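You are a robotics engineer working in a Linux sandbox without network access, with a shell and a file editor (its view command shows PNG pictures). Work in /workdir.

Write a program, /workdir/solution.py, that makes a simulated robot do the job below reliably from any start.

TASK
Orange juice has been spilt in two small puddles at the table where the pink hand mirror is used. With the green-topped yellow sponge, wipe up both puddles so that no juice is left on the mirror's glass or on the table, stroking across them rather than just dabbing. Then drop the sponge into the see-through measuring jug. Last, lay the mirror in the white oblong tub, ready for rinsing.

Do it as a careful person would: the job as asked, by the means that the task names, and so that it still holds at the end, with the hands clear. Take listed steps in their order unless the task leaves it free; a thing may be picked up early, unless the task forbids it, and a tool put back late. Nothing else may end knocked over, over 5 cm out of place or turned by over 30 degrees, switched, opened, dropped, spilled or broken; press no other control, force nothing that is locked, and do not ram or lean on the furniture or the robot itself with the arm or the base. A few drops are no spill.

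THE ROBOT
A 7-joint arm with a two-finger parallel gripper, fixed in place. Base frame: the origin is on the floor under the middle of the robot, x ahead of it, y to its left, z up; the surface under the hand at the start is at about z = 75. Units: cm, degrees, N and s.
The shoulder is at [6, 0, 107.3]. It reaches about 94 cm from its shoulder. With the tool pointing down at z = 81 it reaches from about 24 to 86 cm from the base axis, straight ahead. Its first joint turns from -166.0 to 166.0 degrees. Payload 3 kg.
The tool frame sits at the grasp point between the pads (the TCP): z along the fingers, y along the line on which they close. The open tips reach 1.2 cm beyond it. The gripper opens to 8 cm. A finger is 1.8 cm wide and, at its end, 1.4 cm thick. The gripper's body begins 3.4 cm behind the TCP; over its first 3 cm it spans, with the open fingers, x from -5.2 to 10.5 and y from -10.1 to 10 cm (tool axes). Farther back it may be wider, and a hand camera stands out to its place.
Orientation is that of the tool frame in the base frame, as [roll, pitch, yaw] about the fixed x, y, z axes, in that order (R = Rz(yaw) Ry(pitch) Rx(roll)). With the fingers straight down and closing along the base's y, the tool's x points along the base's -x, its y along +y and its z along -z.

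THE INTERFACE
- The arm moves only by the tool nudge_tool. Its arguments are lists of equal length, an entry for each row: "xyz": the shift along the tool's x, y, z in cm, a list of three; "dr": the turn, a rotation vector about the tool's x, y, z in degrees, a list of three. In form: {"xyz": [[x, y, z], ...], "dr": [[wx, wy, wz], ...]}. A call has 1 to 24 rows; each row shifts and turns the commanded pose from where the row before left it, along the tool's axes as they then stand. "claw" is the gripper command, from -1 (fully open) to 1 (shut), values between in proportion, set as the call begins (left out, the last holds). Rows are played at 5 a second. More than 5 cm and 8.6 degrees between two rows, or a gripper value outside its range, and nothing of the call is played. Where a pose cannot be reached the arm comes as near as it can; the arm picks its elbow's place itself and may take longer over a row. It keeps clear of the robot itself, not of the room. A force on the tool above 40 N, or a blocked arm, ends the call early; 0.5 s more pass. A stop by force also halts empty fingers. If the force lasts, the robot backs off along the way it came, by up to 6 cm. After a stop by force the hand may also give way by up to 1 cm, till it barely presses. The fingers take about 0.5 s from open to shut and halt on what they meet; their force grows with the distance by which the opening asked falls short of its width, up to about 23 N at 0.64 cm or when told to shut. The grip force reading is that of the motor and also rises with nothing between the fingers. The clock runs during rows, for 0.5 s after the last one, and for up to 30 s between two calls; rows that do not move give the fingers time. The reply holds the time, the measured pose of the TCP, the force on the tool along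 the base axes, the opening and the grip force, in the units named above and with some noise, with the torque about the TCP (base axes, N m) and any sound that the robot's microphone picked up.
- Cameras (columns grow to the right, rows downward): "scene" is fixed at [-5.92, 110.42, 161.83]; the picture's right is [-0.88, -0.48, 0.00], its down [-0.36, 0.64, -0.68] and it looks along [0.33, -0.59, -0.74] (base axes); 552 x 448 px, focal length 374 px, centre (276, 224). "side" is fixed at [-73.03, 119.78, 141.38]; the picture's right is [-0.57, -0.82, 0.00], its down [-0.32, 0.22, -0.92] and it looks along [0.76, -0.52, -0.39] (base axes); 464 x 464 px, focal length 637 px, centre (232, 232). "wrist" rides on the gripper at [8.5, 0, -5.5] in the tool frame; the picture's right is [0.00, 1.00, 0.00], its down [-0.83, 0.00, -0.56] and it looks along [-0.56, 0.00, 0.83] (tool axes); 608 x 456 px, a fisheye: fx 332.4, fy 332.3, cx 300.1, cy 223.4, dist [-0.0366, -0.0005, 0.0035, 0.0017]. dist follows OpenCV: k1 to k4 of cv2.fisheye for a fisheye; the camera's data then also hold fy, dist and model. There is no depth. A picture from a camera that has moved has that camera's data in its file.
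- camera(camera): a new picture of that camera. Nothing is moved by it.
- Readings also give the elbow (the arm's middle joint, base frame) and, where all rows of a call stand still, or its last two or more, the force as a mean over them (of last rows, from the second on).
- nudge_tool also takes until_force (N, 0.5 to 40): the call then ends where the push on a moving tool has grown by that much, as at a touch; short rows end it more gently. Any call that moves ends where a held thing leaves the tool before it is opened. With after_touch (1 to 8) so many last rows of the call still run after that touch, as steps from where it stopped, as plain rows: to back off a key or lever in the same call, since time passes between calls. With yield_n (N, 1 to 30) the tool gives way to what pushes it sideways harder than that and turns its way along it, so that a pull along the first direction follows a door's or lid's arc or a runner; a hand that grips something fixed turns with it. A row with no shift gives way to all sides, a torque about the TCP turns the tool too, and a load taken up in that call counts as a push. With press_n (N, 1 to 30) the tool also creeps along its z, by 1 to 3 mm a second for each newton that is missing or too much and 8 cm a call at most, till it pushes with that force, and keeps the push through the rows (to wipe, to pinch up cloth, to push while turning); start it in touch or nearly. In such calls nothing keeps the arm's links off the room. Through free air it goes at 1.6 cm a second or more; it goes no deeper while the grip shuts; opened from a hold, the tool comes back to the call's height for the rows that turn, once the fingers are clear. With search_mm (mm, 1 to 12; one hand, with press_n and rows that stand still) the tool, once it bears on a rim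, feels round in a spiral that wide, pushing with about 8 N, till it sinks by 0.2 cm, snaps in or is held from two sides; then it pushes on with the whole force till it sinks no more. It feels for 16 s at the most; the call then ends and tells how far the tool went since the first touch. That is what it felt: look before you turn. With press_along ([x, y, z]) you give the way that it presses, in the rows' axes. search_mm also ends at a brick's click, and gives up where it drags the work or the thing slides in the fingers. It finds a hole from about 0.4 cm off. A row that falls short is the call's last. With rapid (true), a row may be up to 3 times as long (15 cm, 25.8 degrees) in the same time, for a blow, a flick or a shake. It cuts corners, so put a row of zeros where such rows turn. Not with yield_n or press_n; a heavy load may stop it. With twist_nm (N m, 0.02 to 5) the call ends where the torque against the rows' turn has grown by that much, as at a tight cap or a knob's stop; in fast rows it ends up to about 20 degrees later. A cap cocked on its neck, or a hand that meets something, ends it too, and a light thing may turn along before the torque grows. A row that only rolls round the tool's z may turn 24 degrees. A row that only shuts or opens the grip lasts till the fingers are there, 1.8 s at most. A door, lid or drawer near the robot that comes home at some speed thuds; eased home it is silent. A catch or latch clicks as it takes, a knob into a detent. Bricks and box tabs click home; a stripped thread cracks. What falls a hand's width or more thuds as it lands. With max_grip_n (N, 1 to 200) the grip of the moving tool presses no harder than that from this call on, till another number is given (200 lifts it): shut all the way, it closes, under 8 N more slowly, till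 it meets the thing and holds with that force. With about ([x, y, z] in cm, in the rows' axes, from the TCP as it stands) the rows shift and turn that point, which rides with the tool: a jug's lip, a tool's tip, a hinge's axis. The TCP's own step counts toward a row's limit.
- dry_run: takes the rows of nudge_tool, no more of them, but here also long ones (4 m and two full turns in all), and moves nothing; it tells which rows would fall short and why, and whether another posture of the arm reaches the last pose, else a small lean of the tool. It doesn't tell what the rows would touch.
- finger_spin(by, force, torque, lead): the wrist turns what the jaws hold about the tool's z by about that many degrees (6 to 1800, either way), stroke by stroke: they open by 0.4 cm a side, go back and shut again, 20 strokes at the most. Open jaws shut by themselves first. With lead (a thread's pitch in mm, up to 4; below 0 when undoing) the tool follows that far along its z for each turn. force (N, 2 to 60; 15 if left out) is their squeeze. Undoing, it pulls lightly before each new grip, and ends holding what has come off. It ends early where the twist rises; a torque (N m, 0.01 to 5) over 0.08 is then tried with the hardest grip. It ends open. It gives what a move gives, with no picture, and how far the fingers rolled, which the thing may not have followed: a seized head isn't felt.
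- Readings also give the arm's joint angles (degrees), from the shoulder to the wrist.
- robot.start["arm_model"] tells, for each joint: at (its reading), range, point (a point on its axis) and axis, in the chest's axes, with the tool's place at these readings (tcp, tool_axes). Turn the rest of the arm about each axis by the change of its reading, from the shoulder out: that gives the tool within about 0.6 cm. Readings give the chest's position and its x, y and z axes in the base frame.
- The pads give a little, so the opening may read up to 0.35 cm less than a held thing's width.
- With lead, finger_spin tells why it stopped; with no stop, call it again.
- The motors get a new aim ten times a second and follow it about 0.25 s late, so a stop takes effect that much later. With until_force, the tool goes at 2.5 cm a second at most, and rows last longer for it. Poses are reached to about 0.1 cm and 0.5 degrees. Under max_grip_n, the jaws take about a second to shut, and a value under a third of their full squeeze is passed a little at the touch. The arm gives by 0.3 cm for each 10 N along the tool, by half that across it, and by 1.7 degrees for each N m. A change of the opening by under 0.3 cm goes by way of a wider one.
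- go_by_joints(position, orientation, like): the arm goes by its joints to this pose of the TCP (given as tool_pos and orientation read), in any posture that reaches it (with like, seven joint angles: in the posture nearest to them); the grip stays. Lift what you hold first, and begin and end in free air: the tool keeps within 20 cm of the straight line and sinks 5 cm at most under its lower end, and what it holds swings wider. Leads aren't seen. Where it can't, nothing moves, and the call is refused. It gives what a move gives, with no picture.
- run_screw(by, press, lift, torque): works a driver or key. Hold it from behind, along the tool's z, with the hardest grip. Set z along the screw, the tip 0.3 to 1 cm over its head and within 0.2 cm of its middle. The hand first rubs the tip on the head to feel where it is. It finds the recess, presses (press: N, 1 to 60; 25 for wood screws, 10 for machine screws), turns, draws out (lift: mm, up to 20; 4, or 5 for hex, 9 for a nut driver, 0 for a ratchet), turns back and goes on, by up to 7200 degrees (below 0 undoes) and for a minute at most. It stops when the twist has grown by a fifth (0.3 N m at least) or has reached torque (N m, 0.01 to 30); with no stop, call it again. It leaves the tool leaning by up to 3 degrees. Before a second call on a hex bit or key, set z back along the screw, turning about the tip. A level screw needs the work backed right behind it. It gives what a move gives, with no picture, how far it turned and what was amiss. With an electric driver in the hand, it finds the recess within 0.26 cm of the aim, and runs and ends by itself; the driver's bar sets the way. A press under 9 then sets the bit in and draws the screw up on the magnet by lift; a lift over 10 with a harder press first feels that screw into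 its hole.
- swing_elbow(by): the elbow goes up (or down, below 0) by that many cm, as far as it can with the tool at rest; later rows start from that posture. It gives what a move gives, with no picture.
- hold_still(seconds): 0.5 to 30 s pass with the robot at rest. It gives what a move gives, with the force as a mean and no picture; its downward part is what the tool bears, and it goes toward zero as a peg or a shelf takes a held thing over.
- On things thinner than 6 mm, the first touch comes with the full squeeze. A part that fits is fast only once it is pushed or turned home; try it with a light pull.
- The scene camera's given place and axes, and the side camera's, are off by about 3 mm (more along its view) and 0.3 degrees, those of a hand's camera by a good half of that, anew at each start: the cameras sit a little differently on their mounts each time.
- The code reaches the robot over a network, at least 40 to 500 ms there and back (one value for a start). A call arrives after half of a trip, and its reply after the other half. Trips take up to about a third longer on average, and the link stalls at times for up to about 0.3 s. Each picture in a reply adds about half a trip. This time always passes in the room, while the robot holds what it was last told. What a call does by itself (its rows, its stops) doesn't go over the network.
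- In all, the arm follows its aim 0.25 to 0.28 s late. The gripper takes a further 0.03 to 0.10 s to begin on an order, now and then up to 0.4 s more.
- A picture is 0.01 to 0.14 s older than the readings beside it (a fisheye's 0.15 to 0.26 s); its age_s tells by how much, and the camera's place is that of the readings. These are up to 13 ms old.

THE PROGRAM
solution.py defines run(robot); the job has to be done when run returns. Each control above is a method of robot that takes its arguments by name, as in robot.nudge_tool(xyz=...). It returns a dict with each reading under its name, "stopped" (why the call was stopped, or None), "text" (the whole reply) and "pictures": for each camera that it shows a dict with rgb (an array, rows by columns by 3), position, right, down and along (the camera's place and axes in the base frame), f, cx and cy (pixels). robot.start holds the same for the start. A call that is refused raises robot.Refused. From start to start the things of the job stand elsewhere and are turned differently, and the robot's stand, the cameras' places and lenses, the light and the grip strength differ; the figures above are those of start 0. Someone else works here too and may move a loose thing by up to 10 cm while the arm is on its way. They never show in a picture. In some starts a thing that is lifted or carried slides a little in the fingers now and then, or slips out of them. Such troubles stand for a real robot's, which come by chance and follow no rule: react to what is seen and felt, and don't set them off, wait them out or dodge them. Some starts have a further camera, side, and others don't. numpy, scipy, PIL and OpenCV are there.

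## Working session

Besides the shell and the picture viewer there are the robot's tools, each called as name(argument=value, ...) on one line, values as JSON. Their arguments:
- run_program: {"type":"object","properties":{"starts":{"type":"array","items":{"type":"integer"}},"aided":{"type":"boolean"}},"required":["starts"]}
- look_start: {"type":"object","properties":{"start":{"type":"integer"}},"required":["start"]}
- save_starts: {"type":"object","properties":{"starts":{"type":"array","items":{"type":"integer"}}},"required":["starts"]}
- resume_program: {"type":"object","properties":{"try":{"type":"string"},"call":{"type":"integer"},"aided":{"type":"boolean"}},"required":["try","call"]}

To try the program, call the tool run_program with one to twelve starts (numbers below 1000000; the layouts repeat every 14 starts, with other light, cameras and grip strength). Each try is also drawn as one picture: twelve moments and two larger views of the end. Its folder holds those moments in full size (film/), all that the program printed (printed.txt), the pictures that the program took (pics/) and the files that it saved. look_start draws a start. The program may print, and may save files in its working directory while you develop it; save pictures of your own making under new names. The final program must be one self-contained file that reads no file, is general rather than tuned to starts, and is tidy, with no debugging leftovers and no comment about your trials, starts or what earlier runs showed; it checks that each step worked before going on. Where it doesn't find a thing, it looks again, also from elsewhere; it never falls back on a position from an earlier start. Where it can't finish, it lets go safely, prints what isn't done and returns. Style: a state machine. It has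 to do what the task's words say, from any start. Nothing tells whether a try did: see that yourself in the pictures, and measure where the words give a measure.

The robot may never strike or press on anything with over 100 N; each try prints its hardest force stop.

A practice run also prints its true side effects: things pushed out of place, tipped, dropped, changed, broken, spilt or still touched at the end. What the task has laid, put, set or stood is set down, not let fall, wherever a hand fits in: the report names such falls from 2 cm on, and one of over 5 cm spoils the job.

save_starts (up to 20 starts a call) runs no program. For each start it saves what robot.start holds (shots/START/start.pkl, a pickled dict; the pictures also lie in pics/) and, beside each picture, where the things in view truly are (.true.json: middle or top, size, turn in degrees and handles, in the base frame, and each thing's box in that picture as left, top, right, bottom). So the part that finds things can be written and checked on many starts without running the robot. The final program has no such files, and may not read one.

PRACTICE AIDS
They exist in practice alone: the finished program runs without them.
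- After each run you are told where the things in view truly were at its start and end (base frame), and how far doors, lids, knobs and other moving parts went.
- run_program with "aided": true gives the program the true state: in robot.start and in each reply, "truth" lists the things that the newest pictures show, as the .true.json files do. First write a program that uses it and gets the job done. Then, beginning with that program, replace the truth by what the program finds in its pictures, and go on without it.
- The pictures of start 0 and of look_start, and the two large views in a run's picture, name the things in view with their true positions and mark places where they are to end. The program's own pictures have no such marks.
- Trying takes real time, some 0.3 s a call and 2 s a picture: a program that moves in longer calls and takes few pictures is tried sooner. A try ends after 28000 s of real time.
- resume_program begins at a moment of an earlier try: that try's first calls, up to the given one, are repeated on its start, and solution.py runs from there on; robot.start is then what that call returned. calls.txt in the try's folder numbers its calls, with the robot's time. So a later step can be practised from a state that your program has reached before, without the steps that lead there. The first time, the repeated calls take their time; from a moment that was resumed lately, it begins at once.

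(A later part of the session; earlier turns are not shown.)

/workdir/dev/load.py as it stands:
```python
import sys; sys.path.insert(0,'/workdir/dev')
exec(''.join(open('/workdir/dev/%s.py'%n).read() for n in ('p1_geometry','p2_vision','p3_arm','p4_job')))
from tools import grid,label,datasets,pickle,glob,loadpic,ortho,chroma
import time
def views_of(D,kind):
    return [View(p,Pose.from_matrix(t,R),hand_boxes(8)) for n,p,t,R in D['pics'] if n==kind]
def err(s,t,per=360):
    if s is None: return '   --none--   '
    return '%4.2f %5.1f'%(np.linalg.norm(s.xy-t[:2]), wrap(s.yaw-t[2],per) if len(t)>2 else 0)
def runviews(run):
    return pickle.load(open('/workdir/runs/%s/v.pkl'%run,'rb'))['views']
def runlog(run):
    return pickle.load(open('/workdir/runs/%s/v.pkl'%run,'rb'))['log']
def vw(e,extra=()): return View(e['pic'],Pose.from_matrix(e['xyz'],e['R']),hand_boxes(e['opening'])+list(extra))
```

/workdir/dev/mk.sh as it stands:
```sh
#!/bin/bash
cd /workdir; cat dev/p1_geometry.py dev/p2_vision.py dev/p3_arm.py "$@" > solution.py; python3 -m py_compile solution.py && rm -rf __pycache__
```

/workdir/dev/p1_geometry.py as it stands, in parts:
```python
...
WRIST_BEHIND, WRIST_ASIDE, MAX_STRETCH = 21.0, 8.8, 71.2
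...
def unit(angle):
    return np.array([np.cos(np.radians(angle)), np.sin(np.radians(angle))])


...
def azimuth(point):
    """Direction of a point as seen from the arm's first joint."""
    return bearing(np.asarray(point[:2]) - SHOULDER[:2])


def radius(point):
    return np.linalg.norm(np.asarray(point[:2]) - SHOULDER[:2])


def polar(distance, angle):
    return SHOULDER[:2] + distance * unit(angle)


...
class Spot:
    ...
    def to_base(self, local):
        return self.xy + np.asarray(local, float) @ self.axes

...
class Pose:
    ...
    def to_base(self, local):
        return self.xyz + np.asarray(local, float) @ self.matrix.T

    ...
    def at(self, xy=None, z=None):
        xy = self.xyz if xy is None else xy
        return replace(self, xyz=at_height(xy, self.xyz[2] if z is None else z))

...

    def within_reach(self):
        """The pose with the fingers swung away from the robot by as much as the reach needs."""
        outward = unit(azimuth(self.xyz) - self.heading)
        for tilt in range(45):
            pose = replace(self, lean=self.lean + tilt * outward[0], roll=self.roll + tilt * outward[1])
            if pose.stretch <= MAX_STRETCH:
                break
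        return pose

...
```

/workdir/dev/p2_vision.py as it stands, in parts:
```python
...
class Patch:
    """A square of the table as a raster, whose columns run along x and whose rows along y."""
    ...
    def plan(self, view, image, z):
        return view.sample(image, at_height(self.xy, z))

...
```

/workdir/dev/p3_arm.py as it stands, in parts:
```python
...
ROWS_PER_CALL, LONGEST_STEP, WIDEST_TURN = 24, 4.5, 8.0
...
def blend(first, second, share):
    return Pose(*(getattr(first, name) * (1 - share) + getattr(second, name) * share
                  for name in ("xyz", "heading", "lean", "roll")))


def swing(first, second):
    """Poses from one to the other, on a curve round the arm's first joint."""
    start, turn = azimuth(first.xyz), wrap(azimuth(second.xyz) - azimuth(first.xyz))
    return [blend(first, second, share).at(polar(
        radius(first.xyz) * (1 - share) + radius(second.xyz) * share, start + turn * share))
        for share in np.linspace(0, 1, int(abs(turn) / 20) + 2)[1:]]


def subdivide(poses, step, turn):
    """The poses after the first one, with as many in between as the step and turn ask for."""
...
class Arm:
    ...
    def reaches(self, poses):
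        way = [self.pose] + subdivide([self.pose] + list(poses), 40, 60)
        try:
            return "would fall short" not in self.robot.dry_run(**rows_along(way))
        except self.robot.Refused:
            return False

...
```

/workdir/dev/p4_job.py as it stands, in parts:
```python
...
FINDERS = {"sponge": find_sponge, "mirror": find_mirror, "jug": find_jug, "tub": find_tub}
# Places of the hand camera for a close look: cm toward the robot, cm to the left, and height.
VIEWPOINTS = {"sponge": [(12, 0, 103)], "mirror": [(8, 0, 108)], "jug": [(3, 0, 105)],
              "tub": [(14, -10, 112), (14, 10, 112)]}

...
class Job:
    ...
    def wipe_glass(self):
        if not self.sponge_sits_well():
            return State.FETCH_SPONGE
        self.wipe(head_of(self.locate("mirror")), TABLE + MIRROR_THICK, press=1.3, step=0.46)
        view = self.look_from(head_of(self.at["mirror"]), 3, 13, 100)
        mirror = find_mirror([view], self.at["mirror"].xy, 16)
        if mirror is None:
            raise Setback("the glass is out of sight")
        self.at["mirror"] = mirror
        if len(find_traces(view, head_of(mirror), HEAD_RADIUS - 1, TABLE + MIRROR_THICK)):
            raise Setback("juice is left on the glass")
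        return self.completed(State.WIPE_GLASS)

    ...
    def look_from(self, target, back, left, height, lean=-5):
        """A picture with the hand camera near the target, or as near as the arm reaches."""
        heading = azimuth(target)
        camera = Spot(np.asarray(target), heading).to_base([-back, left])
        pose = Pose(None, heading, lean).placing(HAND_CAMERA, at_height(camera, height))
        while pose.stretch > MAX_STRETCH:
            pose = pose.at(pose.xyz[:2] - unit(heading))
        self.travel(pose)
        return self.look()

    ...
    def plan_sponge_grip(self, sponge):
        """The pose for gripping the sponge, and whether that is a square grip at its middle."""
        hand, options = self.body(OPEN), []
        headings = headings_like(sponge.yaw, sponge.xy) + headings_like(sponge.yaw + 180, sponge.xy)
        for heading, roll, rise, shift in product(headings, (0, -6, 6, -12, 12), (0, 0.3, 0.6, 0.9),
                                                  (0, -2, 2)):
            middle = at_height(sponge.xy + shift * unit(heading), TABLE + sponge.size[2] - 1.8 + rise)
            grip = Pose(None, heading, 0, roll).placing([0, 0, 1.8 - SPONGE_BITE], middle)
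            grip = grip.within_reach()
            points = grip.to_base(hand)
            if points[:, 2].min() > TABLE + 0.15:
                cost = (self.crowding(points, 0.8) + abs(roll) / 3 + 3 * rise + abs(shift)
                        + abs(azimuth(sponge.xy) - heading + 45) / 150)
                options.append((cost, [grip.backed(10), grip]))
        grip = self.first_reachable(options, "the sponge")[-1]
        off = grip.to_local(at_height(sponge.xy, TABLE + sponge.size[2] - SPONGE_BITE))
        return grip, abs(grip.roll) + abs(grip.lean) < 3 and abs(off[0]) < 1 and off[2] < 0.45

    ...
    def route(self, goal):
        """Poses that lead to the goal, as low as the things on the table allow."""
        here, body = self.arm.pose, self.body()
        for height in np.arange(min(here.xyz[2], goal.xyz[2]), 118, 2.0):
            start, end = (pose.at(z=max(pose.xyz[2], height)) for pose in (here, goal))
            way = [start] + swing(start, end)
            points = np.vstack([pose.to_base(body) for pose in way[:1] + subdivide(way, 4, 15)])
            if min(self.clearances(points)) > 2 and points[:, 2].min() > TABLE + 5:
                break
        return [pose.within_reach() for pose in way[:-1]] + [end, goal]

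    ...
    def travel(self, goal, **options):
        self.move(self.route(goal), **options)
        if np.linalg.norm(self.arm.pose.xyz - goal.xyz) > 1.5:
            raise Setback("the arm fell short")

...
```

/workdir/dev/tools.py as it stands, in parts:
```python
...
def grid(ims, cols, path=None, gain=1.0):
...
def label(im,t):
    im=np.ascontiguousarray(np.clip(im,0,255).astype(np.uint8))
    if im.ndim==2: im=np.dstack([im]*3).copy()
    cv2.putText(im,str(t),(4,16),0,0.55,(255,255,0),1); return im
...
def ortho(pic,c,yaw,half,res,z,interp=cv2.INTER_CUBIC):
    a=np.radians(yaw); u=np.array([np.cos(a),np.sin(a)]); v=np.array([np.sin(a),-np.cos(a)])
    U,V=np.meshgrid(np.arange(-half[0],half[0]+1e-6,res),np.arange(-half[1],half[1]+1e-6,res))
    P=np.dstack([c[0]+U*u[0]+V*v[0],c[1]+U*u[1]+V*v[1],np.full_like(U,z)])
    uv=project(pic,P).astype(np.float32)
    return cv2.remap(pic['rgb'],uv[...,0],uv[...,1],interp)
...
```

View /workdir/tmp/a.png

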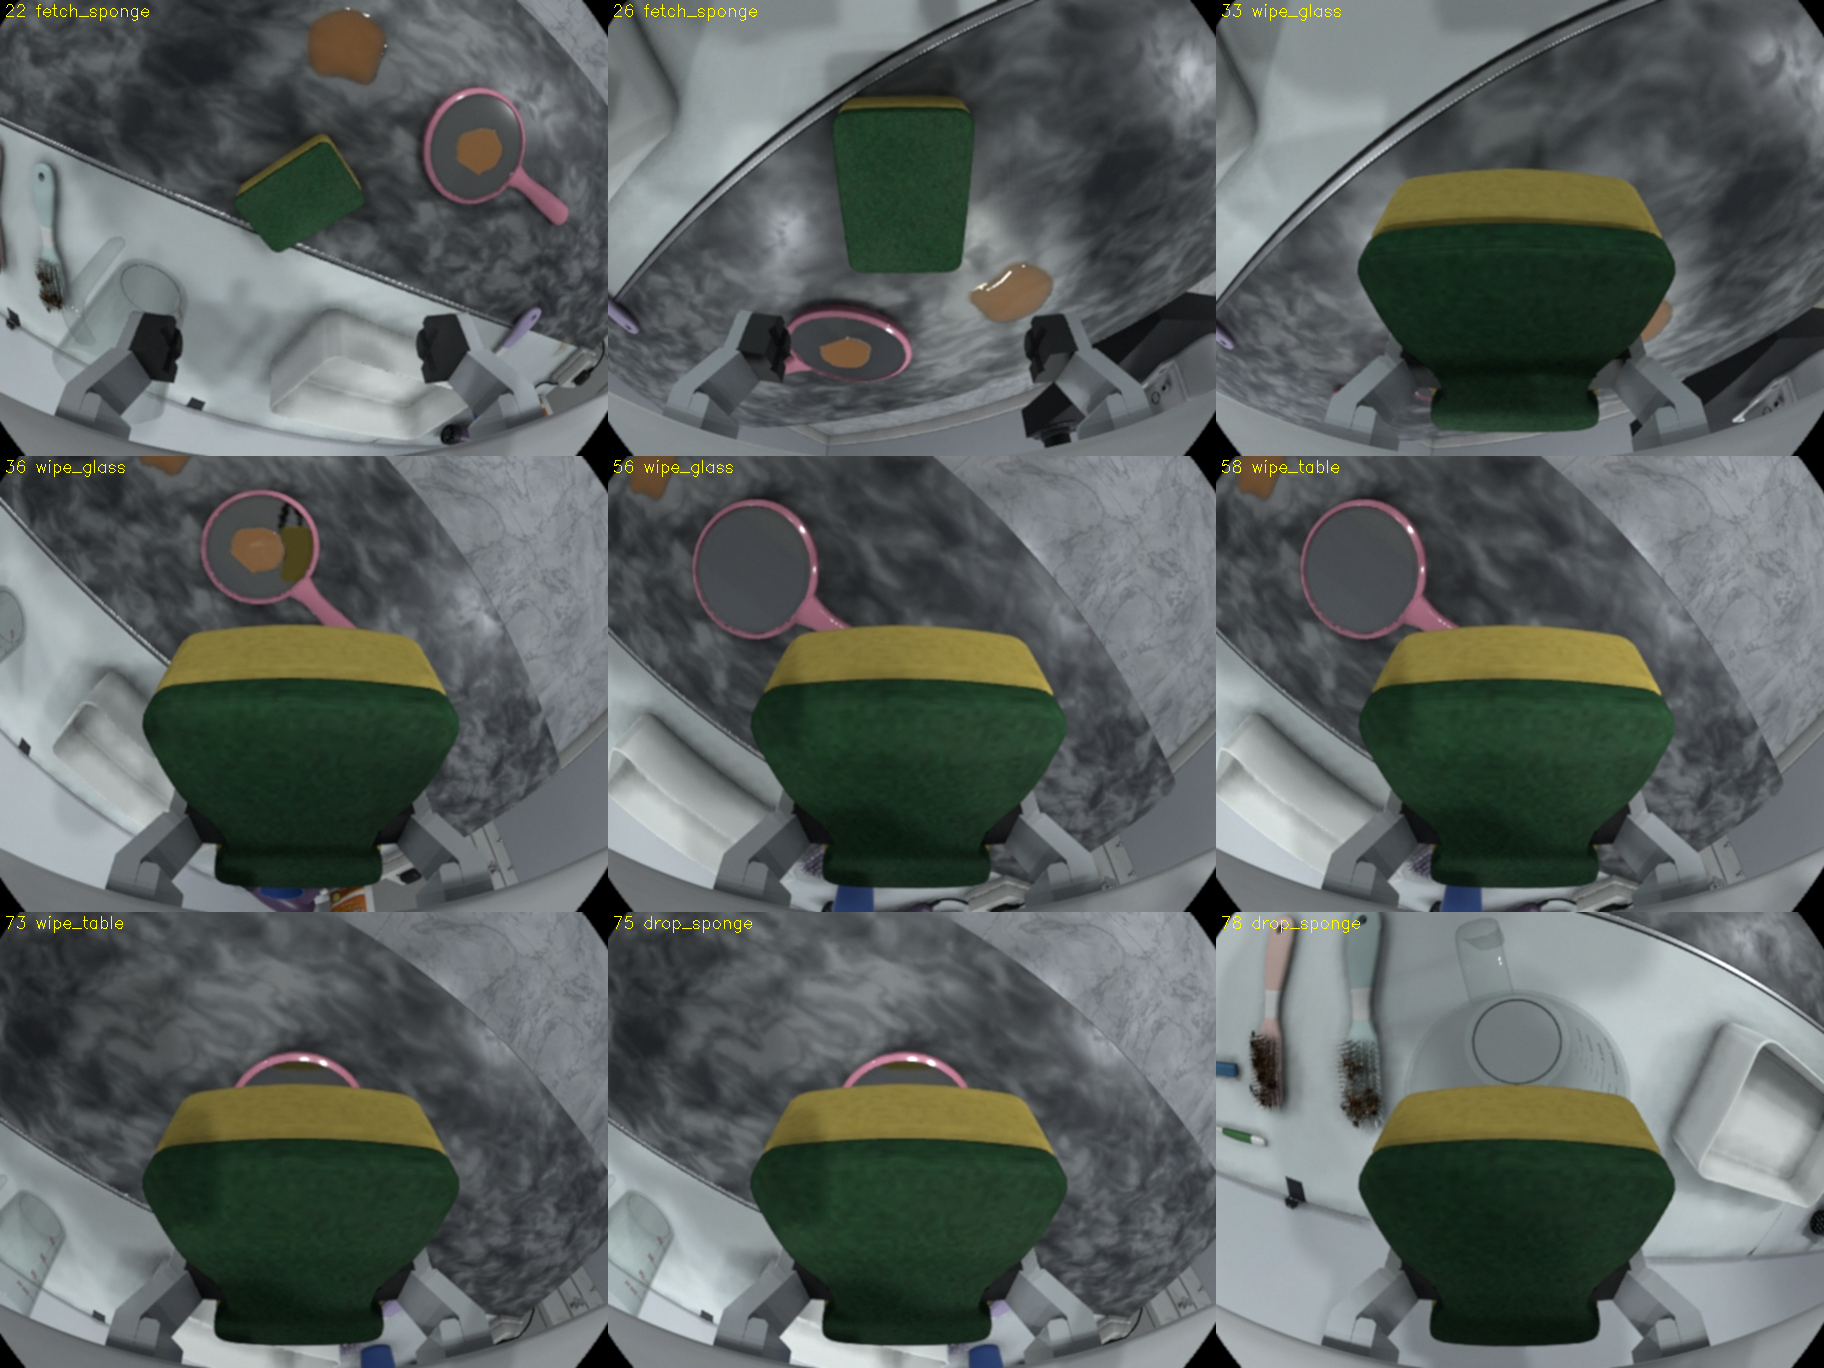

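```bash
cd /workdir && python3 - <<'E'
s=open('dev/p1_geometry.py').read()
s=s.replace('''    def within_reach(self):''','''    def drawn_in(self):
        """The pose moved toward the robot by as much as the reach needs."""
        pose = self
        while pose.stretch > MAX_STRETCH and radius(pose.xyz) > 40:
            pose = pose.at(polar(radius(pose.xyz) - 0.5, azimuth(pose.xyz)))
        return pose

    def tilted_out(self):''')
open('dev/p1_geometry.py','w').write(s)
s=open('dev/p4_job.py').read()
s=s.replace('within_reach()','tilted_out()')
s=s.replace('''        while pose.stretch > MAX_STRETCH:
            pose = pose.at(pose.xyz[:2] - unit(heading))
        self.travel(pose)
''','''        self.travel(pose.drawn_in())
''')
s=s.replace('''            way = [start] + swing(start, end)
            points = np.vstack([pose.to_base(body) for pose in way[:1] + subdivide(way, 4, 15)])
''','''            way = [pose.drawn_in() for pose in [start] + swing(start, end)]
            points = np.vstack([pose.to_base(body) for pose in way[:1] + subdivide(way, 4, 15)])
''')
s=s.replace("        return [pose.tilted_out() for pose in way[:-1]] + [end, goal]","        return way + [goal]")
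s=s.replace('"jug": [(3, 0, 105)]','"jug": [(5, 0, 105, 0)]').replace("press=1.3, step=0.46","press=1.3, step=0.5").replace(", 3, 13, 100)",", 4, 13, 100)")
s=s.replace("# Places of the hand camera for a close look: cm toward the robot, cm to the left, and height.","# Places of the hand camera for a close look: cm toward the robot and to the left, height, lean.")
s=s.replace('[(12, 0, 103)]','[(12, 0, 103, -5)]').replace('[(8, 0, 108)]','[(8, 0, 108, -5)]').replace("[(14, -10, 112), (14, 10, 112)]","[(14, -10, 112, -5), (14, 10, 112, -5)]")
open('dev/p4_job.py','w').write(s)
s=open('dev/p3_arm.py').read()
s=s.replace('''    return [blend(first, second, share).at(polar(
        radius(first.xyz) * (1 - share) + radius(second.xyz) * share, start + turn * share))
        for share in np.linspace(0, 1, int(abs(turn) / 20) + 2)[1:]]''','''    count = int(max(abs(turn) / 20, abs(second.lean - first.lean) / 10,
                    abs(second.heading - first.heading) / 45)) + 1
    distances = np.linspace(radius(first.xyz), radius(second.xyz), count + 1)
    return [blend(first, second, n / count).at(polar(distances[n], start + turn * n / count))
            for n in range(1, count + 1)]''')
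s=s.replace('''        way = [self.pose] + subdivide([self.pose] + list(poses), 40, 60)
        try:''','''        way = [self.pose] + subdivide([self.pose] + list(poses), 40, 90)
        if len(way) > ROWS_PER_CALL + 1:
            way = [way[n] for n in np.linspace(0, len(way) - 1, ROWS_PER_CALL + 1).astype(int)]
        try:''')
open('dev/p3_arm.py','w').write(s)
E
dev/mk.sh dev/p4_job.py dev/dbg.py
```

```text
(no output)
```

run_program(starts=[0], aided=true)

```text
start 0: the program ran to its end; ended at 249 s after 144 calls; force stops 0; side effects: none; picture: runs/012_start0/film.png
truly, at the start (base frame, cm): sponge middle [26.4, 56.1, 76.6]; measuring jug middle [47.3, 61.1, 82.2], turned -111.0 degrees; hand mirror middle [5.0, 61.5, 75.6], turned -45.0 degrees; soaking tub top [25.3, 85.4, 75.3], turned 129.0 degrees
truly, at the end (base frame, cm): sponge middle [47.5, 62.4, 80.1]; measuring jug middle [47.3, 61.1, 82.2], turned -111.0 degrees; hand mirror middle [25.5, 85.6, 76.0], turned 123.0 degrees; soaking tub top [26.6, 86.8, 75.3], turned 125.0 degrees; soaking tub middle [26.6, 86.8, 78.7], turned 125.0 degrees; lilac hairbrush middle [6.8, 93.0, 76.4], turned 48.0 degrees; plastic cup middle [7.4, 106.4, 80.0], turned -45.0 degrees; centre table drawer middle [14.9, 56.6, 61.8], slid to 0.0 (shut 0.0, open 34.4)
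truly, parts that move: centre table drawer slides from 0 (shut) to 344 (open) mm: 0 at the start, 0 to 0 on the way, 0 at the end; top right table drawer slides from 0 (shut) to 344 (open) mm: 0 at the start, 0 to 0 on the way, 0 at the end; middle right table drawer slides from 0 (shut) to 344 (open) mm: 0 at the start, 0 to 0 on the way, 0 at the end
>> survey t=0 call 0
   found {'sponge': ([26.5, 56.1], 14), 'mirror': ([5.1, 61.5], 315), 'jug': ([47.9, 62.1], 0), 'tub': ([25.8, 85.7], 128), 'puddle': ([18.7, 45.7], 0)}
>> fetch_sponge t=20 call 19
   located sponge [26.4, 56.1] 14
   grip [26.4, 56.1, 77.2] h194 l0 r0 True [4.9, 1.3]
   grip [26.3, 56.2, 77.2] h194 l0 r0 True [4.8, 1.4]
>> wipe_glass t=45 call 31
   sits 0.92 4.42 5.8
   located mirror [4.9, 61.2] 316
   strokes [14.8, 56.8, 78.4] h87 l0 r0 [3.8, 57.4, 78.4]
>> wipe_table t=99 call 53
   sits 0.87 4.44 6.2
   strokes [24.0, 44.2, 77.2] h74 l0 r0 [13.4, 47.1, 77.2]
>> drop_sponge t=131 call 70
   sits 0.94 4.45 6.1
   located jug [47.7, 62.3] 0
   drop [48.1, 62.0, 94.7] h-34 l-75 r0
   call 79 None ['heard: thud'] [48.18, 62.05, 94.52] 8.01 0.0
>> fetch_mirror t=155 call 83
   located tub [25.5, 85.8] 129
   located mirror [-7.4, 65.0] 293
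>> lay_mirror t=185 call 102
   hang [-8.7, 74.9, 1.0, -0.8] 0.94 lean 0 73
   lay [27.3, 82.8, 96.1] h125 l12 r-14 -> [29.7, 78.8, 80.5] h125 l6 r-7
   hang [-8.8, 73.7, 0.7, 0.7] 0.76 lean 15 62
   located tub [25.3, 85.7] 129
   lay [26.4, 83.2, 94.0] h125 l12 r-13 -> [29.5, 78.6, 80.3] h125 l5 r-6
   hang [-8.8, 74.7, 0.8, 0.7] 0.77 lean 14 63
   located tub [25.4, 85.7] 130
   lay [26.8, 82.9, 94.3] h126 l12 r-14 -> [29.8, 78.8, 80.5] h126 l5 r-7
   hang [-8.7, 74.8, 0.9, 0.4] 0.78 lean 13 64
   located tub [25.4, 85.8] 130
   lay [26.7, 83.1, 94.3] h126 l12 r-14 -> [29.6, 78.9, 80.5] h126 l5 r-7
The job is done.
   jug [np.float64(27.09), np.float64(0.0)] tub Spot(xy=array([25.50374954, 85.97110887]), yaw=np.float64(120.74078579233675), size=())
```

```bash
cd /workdir && cat > dev/lg.py <<'E'
exec(open('/workdir/dev/load.py').read())
run=sys.argv[1]; a,b=int(sys.argv[2]),int(sys.argv[3])
for n,st,k,rows,r in runlog(run):
    T={o['name']:o for o in r.get('truth',[])}
    f=lambda nm:(nm[-3:],T[nm].get('centre',T[nm].get('top')),T[nm].get('yaw'),T[nm].get('tilt')) if nm in T else ''
    if a<=n<=b: print(n,st[:7],k,rows,r['t'],r['tool_pos'],r['ft_force'],r['gripper_width'],r['gripper_force'],(r['stopped'] or '')[:40],*[f(x) for x in sys.argv[4:]])
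E
cat > dev/sv.py <<'E'
exec(open('/workdir/dev/load.py').read())
run=sys.argv[1]; a,b=int(sys.argv[2]),int(sys.argv[3])
V=[e for e in runviews(run) if a<=e['n']<=b][:12]
ims=[label(cv2.resize(e['pic']['rgb']*(110/e['pic']['rgb'].mean()),None,fx=0.8,fy=0.8,interpolation=cv2.INTER_AREA),'%d %s'%(e['n'],e['state'])) for e in V]
grid(ims,min(4,len(ims)) if len(ims)!=6 and len(ims)!=9 else 3,'/workdir/tmp/a.png')
E
python3 dev/lg.py 012_start0 36 150 'hand mirror' 'soaking tub' | cut -c1-230 | awk 'NR<=12 || NR>22'; python3 dev/sv.py 012_start0 80 150
```

```text
38 wipe_gl {} 5 54.1 [14.67, 56.68, 84.44] [-0.3, 0.9, 0.0] 4.42 5.4  ('ror', [5.0, 61.5, 75.6], -45.0, 0) ('tub', [25.3, 85.4, 78.7], 129.0, 0)
39 wipe_gl {} 3 55.3 [14.86, 56.78, 80.22] [-0.5, 0.3, 0.1] 4.42 6.5  ('ror', [5.0, 61.5, 75.6], -45.0, 0) ('tub', [25.3, 85.4, 78.7], 129.0, 0)
40 wipe_gl {'until_force': 2.5} 13 58.5 [14.83, 56.82, 78.34] [-0.5, 0.0, 1.4] 4.42 6.6 stopped in row 13: the force on the tool ('ror', [5.0, 61.5, 75.6], -45.0, 0) ('tub', [25.3, 85.4, 78.7], 129.0, 0)
41 wipe_gl {'press_n': 1.3} 8 60.8 [14.75, 56.76, 78.38] [0.8, 0.1, 1.7] 4.42 6.5  ('ror', [5.0, 61.5, 75.6], -45.0, 0) ('tub', [25.3, 85.4, 78.7], 129.0, 0)
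42 wipe_gl {'press_n': 1.3} 23 66.0 [3.81, 57.49, 78.51] [1.1, -0.4, 1.2] 4.42 5.7  ('ror', [3.1, 61.7, 75.6], -47.0, 0) ('tub', [25.3, 85.4, 78.7], 129.0, 0)
43 wipe_gl {'press_n': 1.3} 23 71.3 [14.74, 56.72, 78.42] [0.1, 0.0, 0.4] 4.42 6.0  ('ror', [3.2, 61.7, 75.6], -47.0, 0) ('tub', [25.3, 85.4, 78.7], 129.0, 0)
44 wipe_gl {'press_n': 1.3} 24 76.7 [4.24, 56.21, 78.37] [0.4, -0.1, 1.5] 4.44 5.9  ('ror', [-1.7, 64.2, 75.6], -63.0, 0) ('tub', [25.3, 85.4, 78.7], 129.0, 0)
45 wipe_gl {'press_n': 1.3} 1 77.6 [3.74, 56.21, 78.38] [0.4, -0.4, 1.8] 4.43 6.3  ('ror', [-1.8, 64.3, 75.6], -63.0, 0) ('tub', [25.3, 85.4, 78.7], 129.0, 0)
46 wipe_gl {'press_n': 1.3} 22 82.6 [14.72, 55.58, 77.75] [-0.3, 0.5, -0.3] 4.43 6.0  ('ror', [-1.7, 64.2, 75.6], -63.0, 0) ('tub', [25.3, 85.4, 78.7], 129.0, 0)
47 wipe_gl {'press_n': 1.3} 24 88.1 [5.77, 58.54, 77.4] [-0.5, -0.5, 1.1] 4.43 5.7  ('ror', [-5.6, 64.9, 75.6], -66.0, 0) ('tub', [25.3, 85.4, 78.7], 129.0, 0)
48 wipe_gl {'press_n': 1.3} 4 89.5 [3.82, 58.59, 77.42] [0.4, -1.3, 3.1] 4.43 6.5  ('ror', [-7.4, 65.0, 75.6], -67.0, 0) ('tub', [25.3, 85.4, 78.7], 129.0, 0)
49 wipe_gl {'press_n': 1.3} 24 95.0 [14.9, 57.99, 77.3] [-0.9, 0.7, 0.4] 4.44 6.5  ('ror', [-7.4, 65.0, 75.6], -67.0, 0) ('tub', [25.3, 85.4, 78.7], 129.0, 0)
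65 wipe_ta {'press_n': 5.0} 11 124.5 [13.95, 48.21, 76.81] [4.3, -1.3, 6.2] 4.44 6.9  ('ror', [-7.4, 65.0, 75.6], -67.0, 0) ('tub', [25.3, 85.4, 78.7], 129.0, 0)
66 wipe_ta {'press_n': 5.0} 10 127.1 [24.14, 45.41, 76.82] [-1.9, 1.2, 3.5] 4.45 6.1  ('ror', [-7.4, 65.0, 75.6], -67.0, 0) ('tub', [25.3, 85.4, 78.7], 129.0, 0)
67 wipe_ta {} 3 128.3 [24.15, 45.26, 82.59] [0.3, 0.2, -0.1] 4.45 6.1  ('ror', [-7.4, 65.0, 75.6], -67.0, 0) ('tub', [25.3, 85.4, 78.7], 129.0, 0)
68 wipe_ta {} 6 130.2 [7.27, 53.0, 93.71] [-1.0, -0.5, 0.9] 4.45 5.8  ('ror', [-7.4, 65.0, 75.6], -67.0, 0) ('tub', [25.3, 85.4, 78.7], 129.0, 0)
73 drop_sp {} 11 136.6 [49.73, 65.0, 99.66] [-0.9, -0.1, -0.2] 4.45 6.7  ('ror', [-7.4, 65.0, 75.6], -67.0, 0) ('tub', [25.3, 85.4, 78.7], 129.0, 0)
77 drop_sp {} 24 143.7 [48.37, 62.21, 99.8] [-0.8, -0.3, 0.3] 4.45 6.6  ('ror', [-7.4, 65.0, 75.6], -67.0, 0) ('tub', [25.3, 85.4, 78.7], 129.0, 0)
78 drop_sp {} 3 145.7 [48.19, 62.04, 94.53] [0.5, -0.8, 0.0] 4.45 6.1  ('ror', [-7.4, 65.0, 75.6], -67.0, 0) ('tub', [25.3, 85.4, 78.7], 129.0, 0)
79 drop_sp {'claw': -1.0} 4 147.3 [48.18, 62.05, 94.52] [-1.3, -0.6, 0.5] 8.01 0.0  ('ror', [-7.4, 65.0, 75.6], -67.0, 0) ('tub', [25.3, 85.4, 78.7], 129.0, 0)
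80 drop_sp {} 2 148.4 [47.96, 62.04, 101.77] [-0.2, 1.2, -0.7] 8.01 0.1  ('ror', [-7.4, 65.0, 75.6], -67.0, 0) ('tub', [25.3, 85.4, 78.7], 129.0, 0)
81 drop_sp {} 24 153.9 [49.74, 65.2, 99.43] [0.2, 1.4, -0.6] 8.01 0.2  ('ror', [-7.4, 65.0, 75.6], -67.0, 0) ('tub', [25.3, 85.4, 78.7], 129.0, 0)
84 fetch_m {} 5 157.0 [31.59, 70.51, 105.83] [-0.3, -0.3, 0.0] 8.01 0.0  ('ror', [-7.4, 65.0, 75.6], -67.0, 0) ('tub', [25.3, 85.4, 78.7], 129.0, 0)
87 fetch_m {} 5 160.0 [13.8, 74.6, 105.71] [0.5, 0.0, -0.5] 8.01 0.1  ('ror', [-7.4, 65.0, 75.6], -67.0, 0) ('tub', [25.3, 85.4, 78.7], 129.0, 0)
90 fetch_m {} 5 164.6 [-0.68, 63.25, 101.91] [0.3, 0.8, 0.7] 8.01 0.0  ('ror', [-7.4, 65.0, 75.6], -67.0, 0) ('tub', [25.3, 85.4, 78.7], 129.0, 0)
94 fetch_m {'claw': -1} 24 172.4 [-8.62, 71.11, 91.17] [-0.4, 0.9, 0.0] 8.01 0.0  ('ror', [-7.4, 65.0, 75.6], -67.0, 0) ('tub', [25.3, 85.4, 78.7], 129.0, 0)
95 fetch_m {'claw': -1} 6 174.3 [-10.78, 72.83, 88.33] [-0.2, 1.1, 0.7] 8.01 0.2  ('ror', [-7.4, 65.0, 75.6], -67.0, 0) ('tub', [25.3, 85.4, 78.7], 129.0, 0)
99 fetch_m {'claw': -0.3999999999999999} 3 177.3 [-10.8, 72.35, 80.3] [-0.4, 0.5, 0.3] 5.58 0.1  ('ror', [-7.4, 65.0, 75.6], -67.0, 0) ('tub', [25.3, 85.4, 78.7], 129.0, 0)
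100 fetch_m {'until_force': 4} 8 179.5 [-10.72, 72.36, 76.44] [-0.3, 0.3, 0.2] 5.58 0.0  ('ror', [-7.4, 65.0, 75.6], -67.0, 0) ('tub', [25.3, 85.4, 78.7], 129.0, 0)
101 fetch_m {'claw': 1.0} 4 181.2 [-10.73, 72.33, 76.41] [0.0, 0.3, 0.8] 2.6 22.7  ('ror', [-7.5, 65.0, 75.6], -66.0, 0) ('tub', [25.3, 85.4, 78.7], 129.0, 0)
102 fetch_m {} 14 184.8 [-8.46, 67.02, 100.6] [0.8, 0.8, -1.8] 2.6 22.9  ('ror', [-7.8, 65.5, 91.4], -67.0, 73) ('tub', [25.3, 85.4, 75.3], 129.0, None)
106 lay_mir {} 24 192.1 [21.41, 81.43, 105.27] [-0.4, -0.7, -2.6] 2.6 23.5  ('ror', [19.8, 85.1, 96.8], 121.0, 63) ('tub', [25.3, 85.4, 78.7], 129.0, 0)
107 lay_mir {} 4 193.5 [27.26, 82.83, 106.2] [-0.3, 0.5, -1.6] 2.6 23.3  ('ror', [27.4, 87.1, 97.9], 95.0, 62) ('tub', [25.3, 85.4, 78.7], 129.0, 0)
110 lay_mir {} 12 198.7 [31.33, 70.58, 105.92] [0.1, 1.3, -1.6] 2.6 23.0  ('ror', [31.4, 71.0, 96.5], 77.0, 81) ('tub', [25.3, 85.4, 78.7], 129.0, 0)
113 lay_mir {} 5 201.9 [13.64, 74.72, 105.9] [-0.4, 0.1, -1.7] 2.6 23.0  ('ror', [13.7, 75.1, 96.5], 78.0, 81) ('tub', [25.3, 85.4, 78.7], 129.0, 0)
117 lay_mir {} 13 207.7 [26.54, 83.17, 103.82] [0.1, 0.5, -1.5] 2.6 22.8  ('ror', [26.8, 87.3, 95.4], 95.0, 63) ('tub', [25.3, 85.4, 78.7], 129.0, 0)
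120 lay_mir {} 12 213.3 [31.14, 70.45, 105.8] [0.0, 0.2, -1.3] 2.6 23.5  ('ror', [31.2, 70.8, 96.4], 77.0, 81) ('tub', [25.3, 85.4, 78.7], 129.0, 0)
123 lay_mir {} 5 216.4 [13.29, 74.67, 105.98] [-0.4, 0.2, -1.0] 2.6 23.3  ('ror', [13.3, 75.0, 96.6], 77.0, 82) ('tub', [25.3, 85.4, 78.7], 129.0, 0)
127 lay_mir {} 12 222.5 [27.12, 82.76, 104.14] [-0.4, -0.9, -1.6] 2.6 22.5  ('ror', [27.3, 86.8, 95.7], 95.0, 64) ('tub', [25.3, 85.4, 78.7], 129.0, 0)
130 lay_mir {} 12 227.9 [31.24, 70.74, 105.7] [-0.7, -0.2, -2.0] 2.6 23.1  ('ror', [31.2, 71.0, 96.3], 80.0, 82) ('tub', [25.3, 85.4, 78.7], 129.0, 0)
133 lay_mir {} 5 231.0 [13.66, 74.45, 105.74] [-0.4, 0.6, -0.6] 2.61 22.8  ('ror', [13.7, 74.7, 96.4], 80.0, 82) ('tub', [25.3, 85.4, 78.7], 129.0, 0)
137 lay_mir {} 24 239.2 [31.26, 77.12, 87.29] [0.4, -0.6, -0.8] 2.6 22.9  ('ror', [27.8, 82.9, 81.9], 122.0, 32) ('tub', [26.6, 86.8, 78.7], 125.0, 0)
138 lay_mir {} 5 241.0 [29.66, 78.96, 81.21] [0.3, -0.9, -0.9] 2.6 23.0  ('ror', [25.6, 85.7, 78.5], 122.0, 13) ('tub', [26.6, 86.8, 78.7], 125.0, 0)
139 lay_mir {'until_force': 5} 2 242.2 [29.53, 79.02, 80.47] [1.1, -0.6, 0.0] 2.6 22.8  ('ror', [25.4, 85.8, 78.1], 123.0, 12) ('tub', [26.6, 86.8, 78.7], 125.0, 0)
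140 lay_mir {'claw': -0.050000000000000044} 4 243.8 [29.52, 79.03, 80.45] [0.2, -0.4, -0.7] 4.19 0.0  ('ror', [25.5, 85.6, 76.0], 123.0, 0) ('tub', [26.6, 86.8, 78.7], 125.0, 0)
141 lay_mir {} 4 245.2 [29.17, 77.56, 88.24] [0.7, 1.0, -0.5] 4.19 0.0  ('ror', [25.5, 85.6, 76.0], 123.0, 0) ('tub', [26.6, 86.8, 78.7], 125.0, 0)
142 lay_mir {} 10 248.0 [22.58, 74.29, 101.82] [0.3, 0.1, -0.4] 4.19 0.1  ('ror', [25.5, 85.6, 76.0], 123.0, 0) ('tub', [26.6, 86.8, 78.7], 125.0, 0)
```

View /workdir/tmp/a.png

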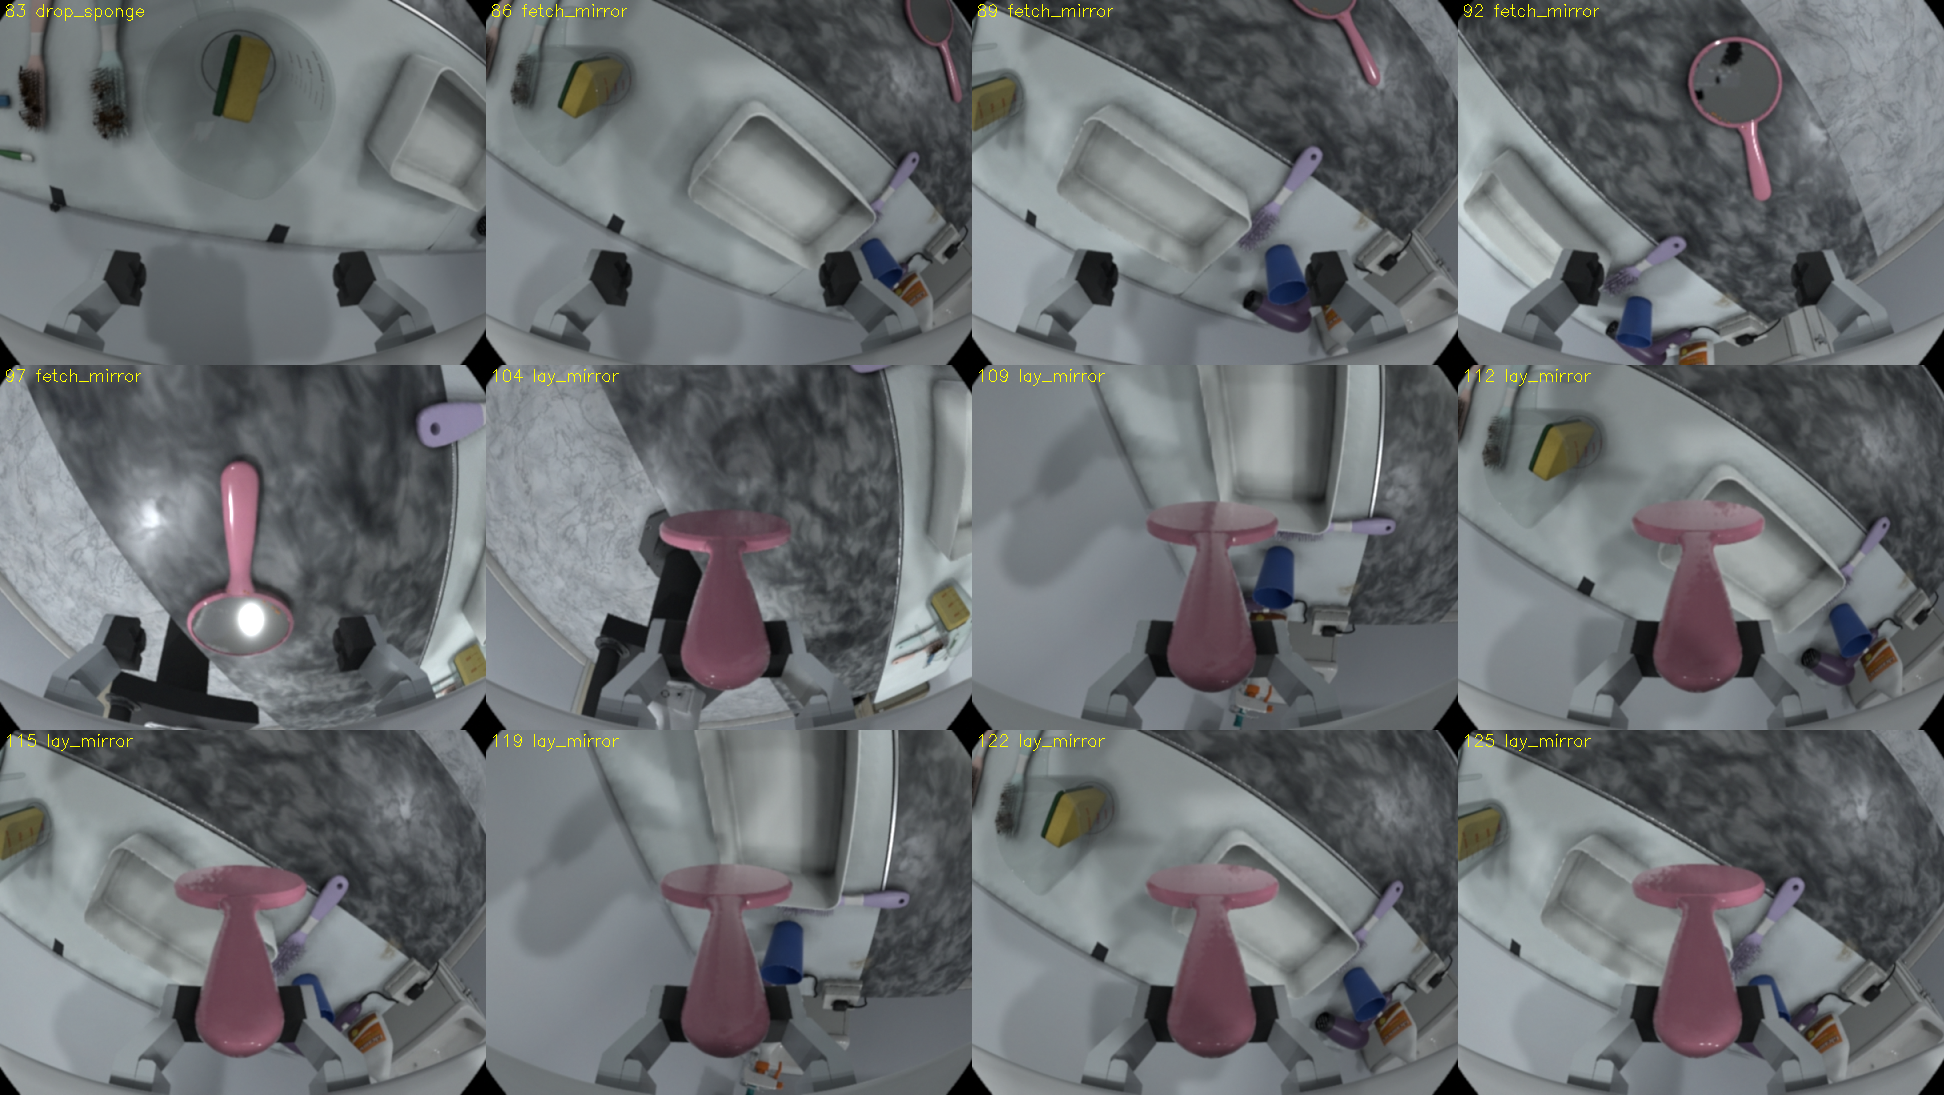

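```bash
cd /workdir && python3 - <<'E'
exec(open('dev/load.py').read())
V=runviews('012_start0'); ims=[]
for e in V:
    if e['n'] in (36,53,55,92,97,144):
        m=[o for o in e['truth'] if o['name']=='hand mirror'][0]; c=np.array(m['centre'][:2])+6*unit(m['yaw'])
        ims.append(label(ortho(e['pic'],c,m['yaw'],(7,7),0.03,m['centre'][2]+0.55)*(110/e['pic']['rgb'].mean()),e['n']))
grid(ims,3,'tmp/a.png')
E
```

```text
(no output)
```

View /workdir/tmp/a.png

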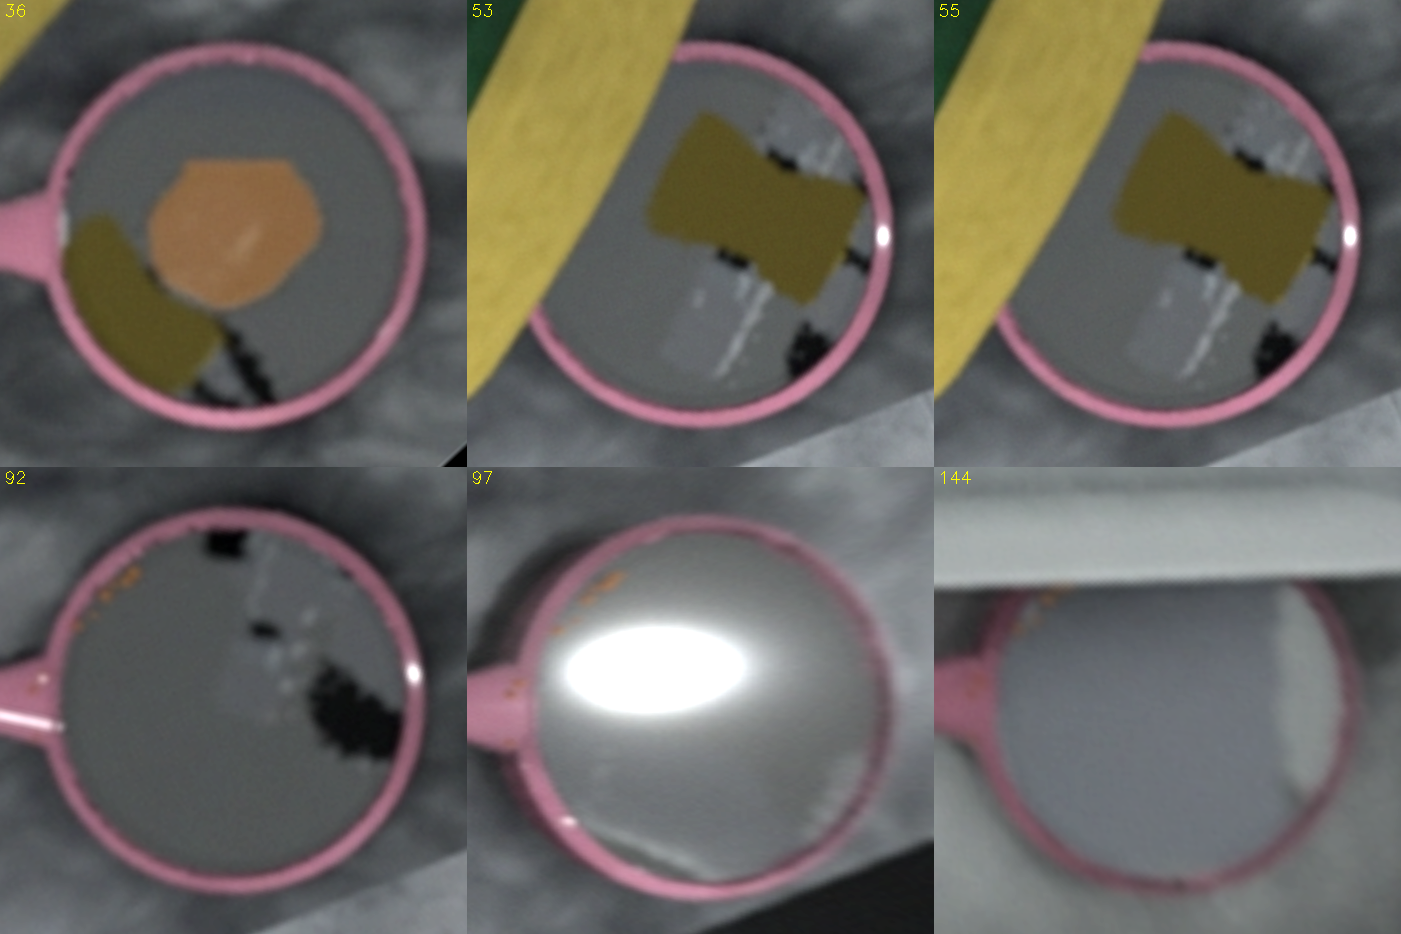

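```bash
cd /workdir && python3 - <<'E'
exec(open('dev/load.py').read())
ims=[]
def show(e,c,z,h=11,res=0.04):
    v=vw(e); pa=Patch(c,h,res); rgb,seen=pa.plan(v,v.rgb.astype(np.float32),z)
    rgb=rgb*(110/e['pic']['rgb'].mean()); b=cv2.GaussianBlur(rgb,(0,0),2); ch=(b[...,0]-b[...,2])/(b.mean(2)+5)
    ims.append(np.vstack([label(rgb,e['n']),np.dstack([np.clip(128+ch*500,0,255)]*3)]))
for e in runviews('011_start0'):
    if e['n']==56: show(e,(8.7,57.7),76.2)
    if e['n']==73: show(e,(18.7,45.6),75)
for e in runviews('012_start0'):
    if e['n']==70: show(e,(18.7,45.6),75)
    if e['n']==104: show(e,(5,59),75)
grid(ims,4,'tmp/a.png')
E
```

```text
(no output)
```

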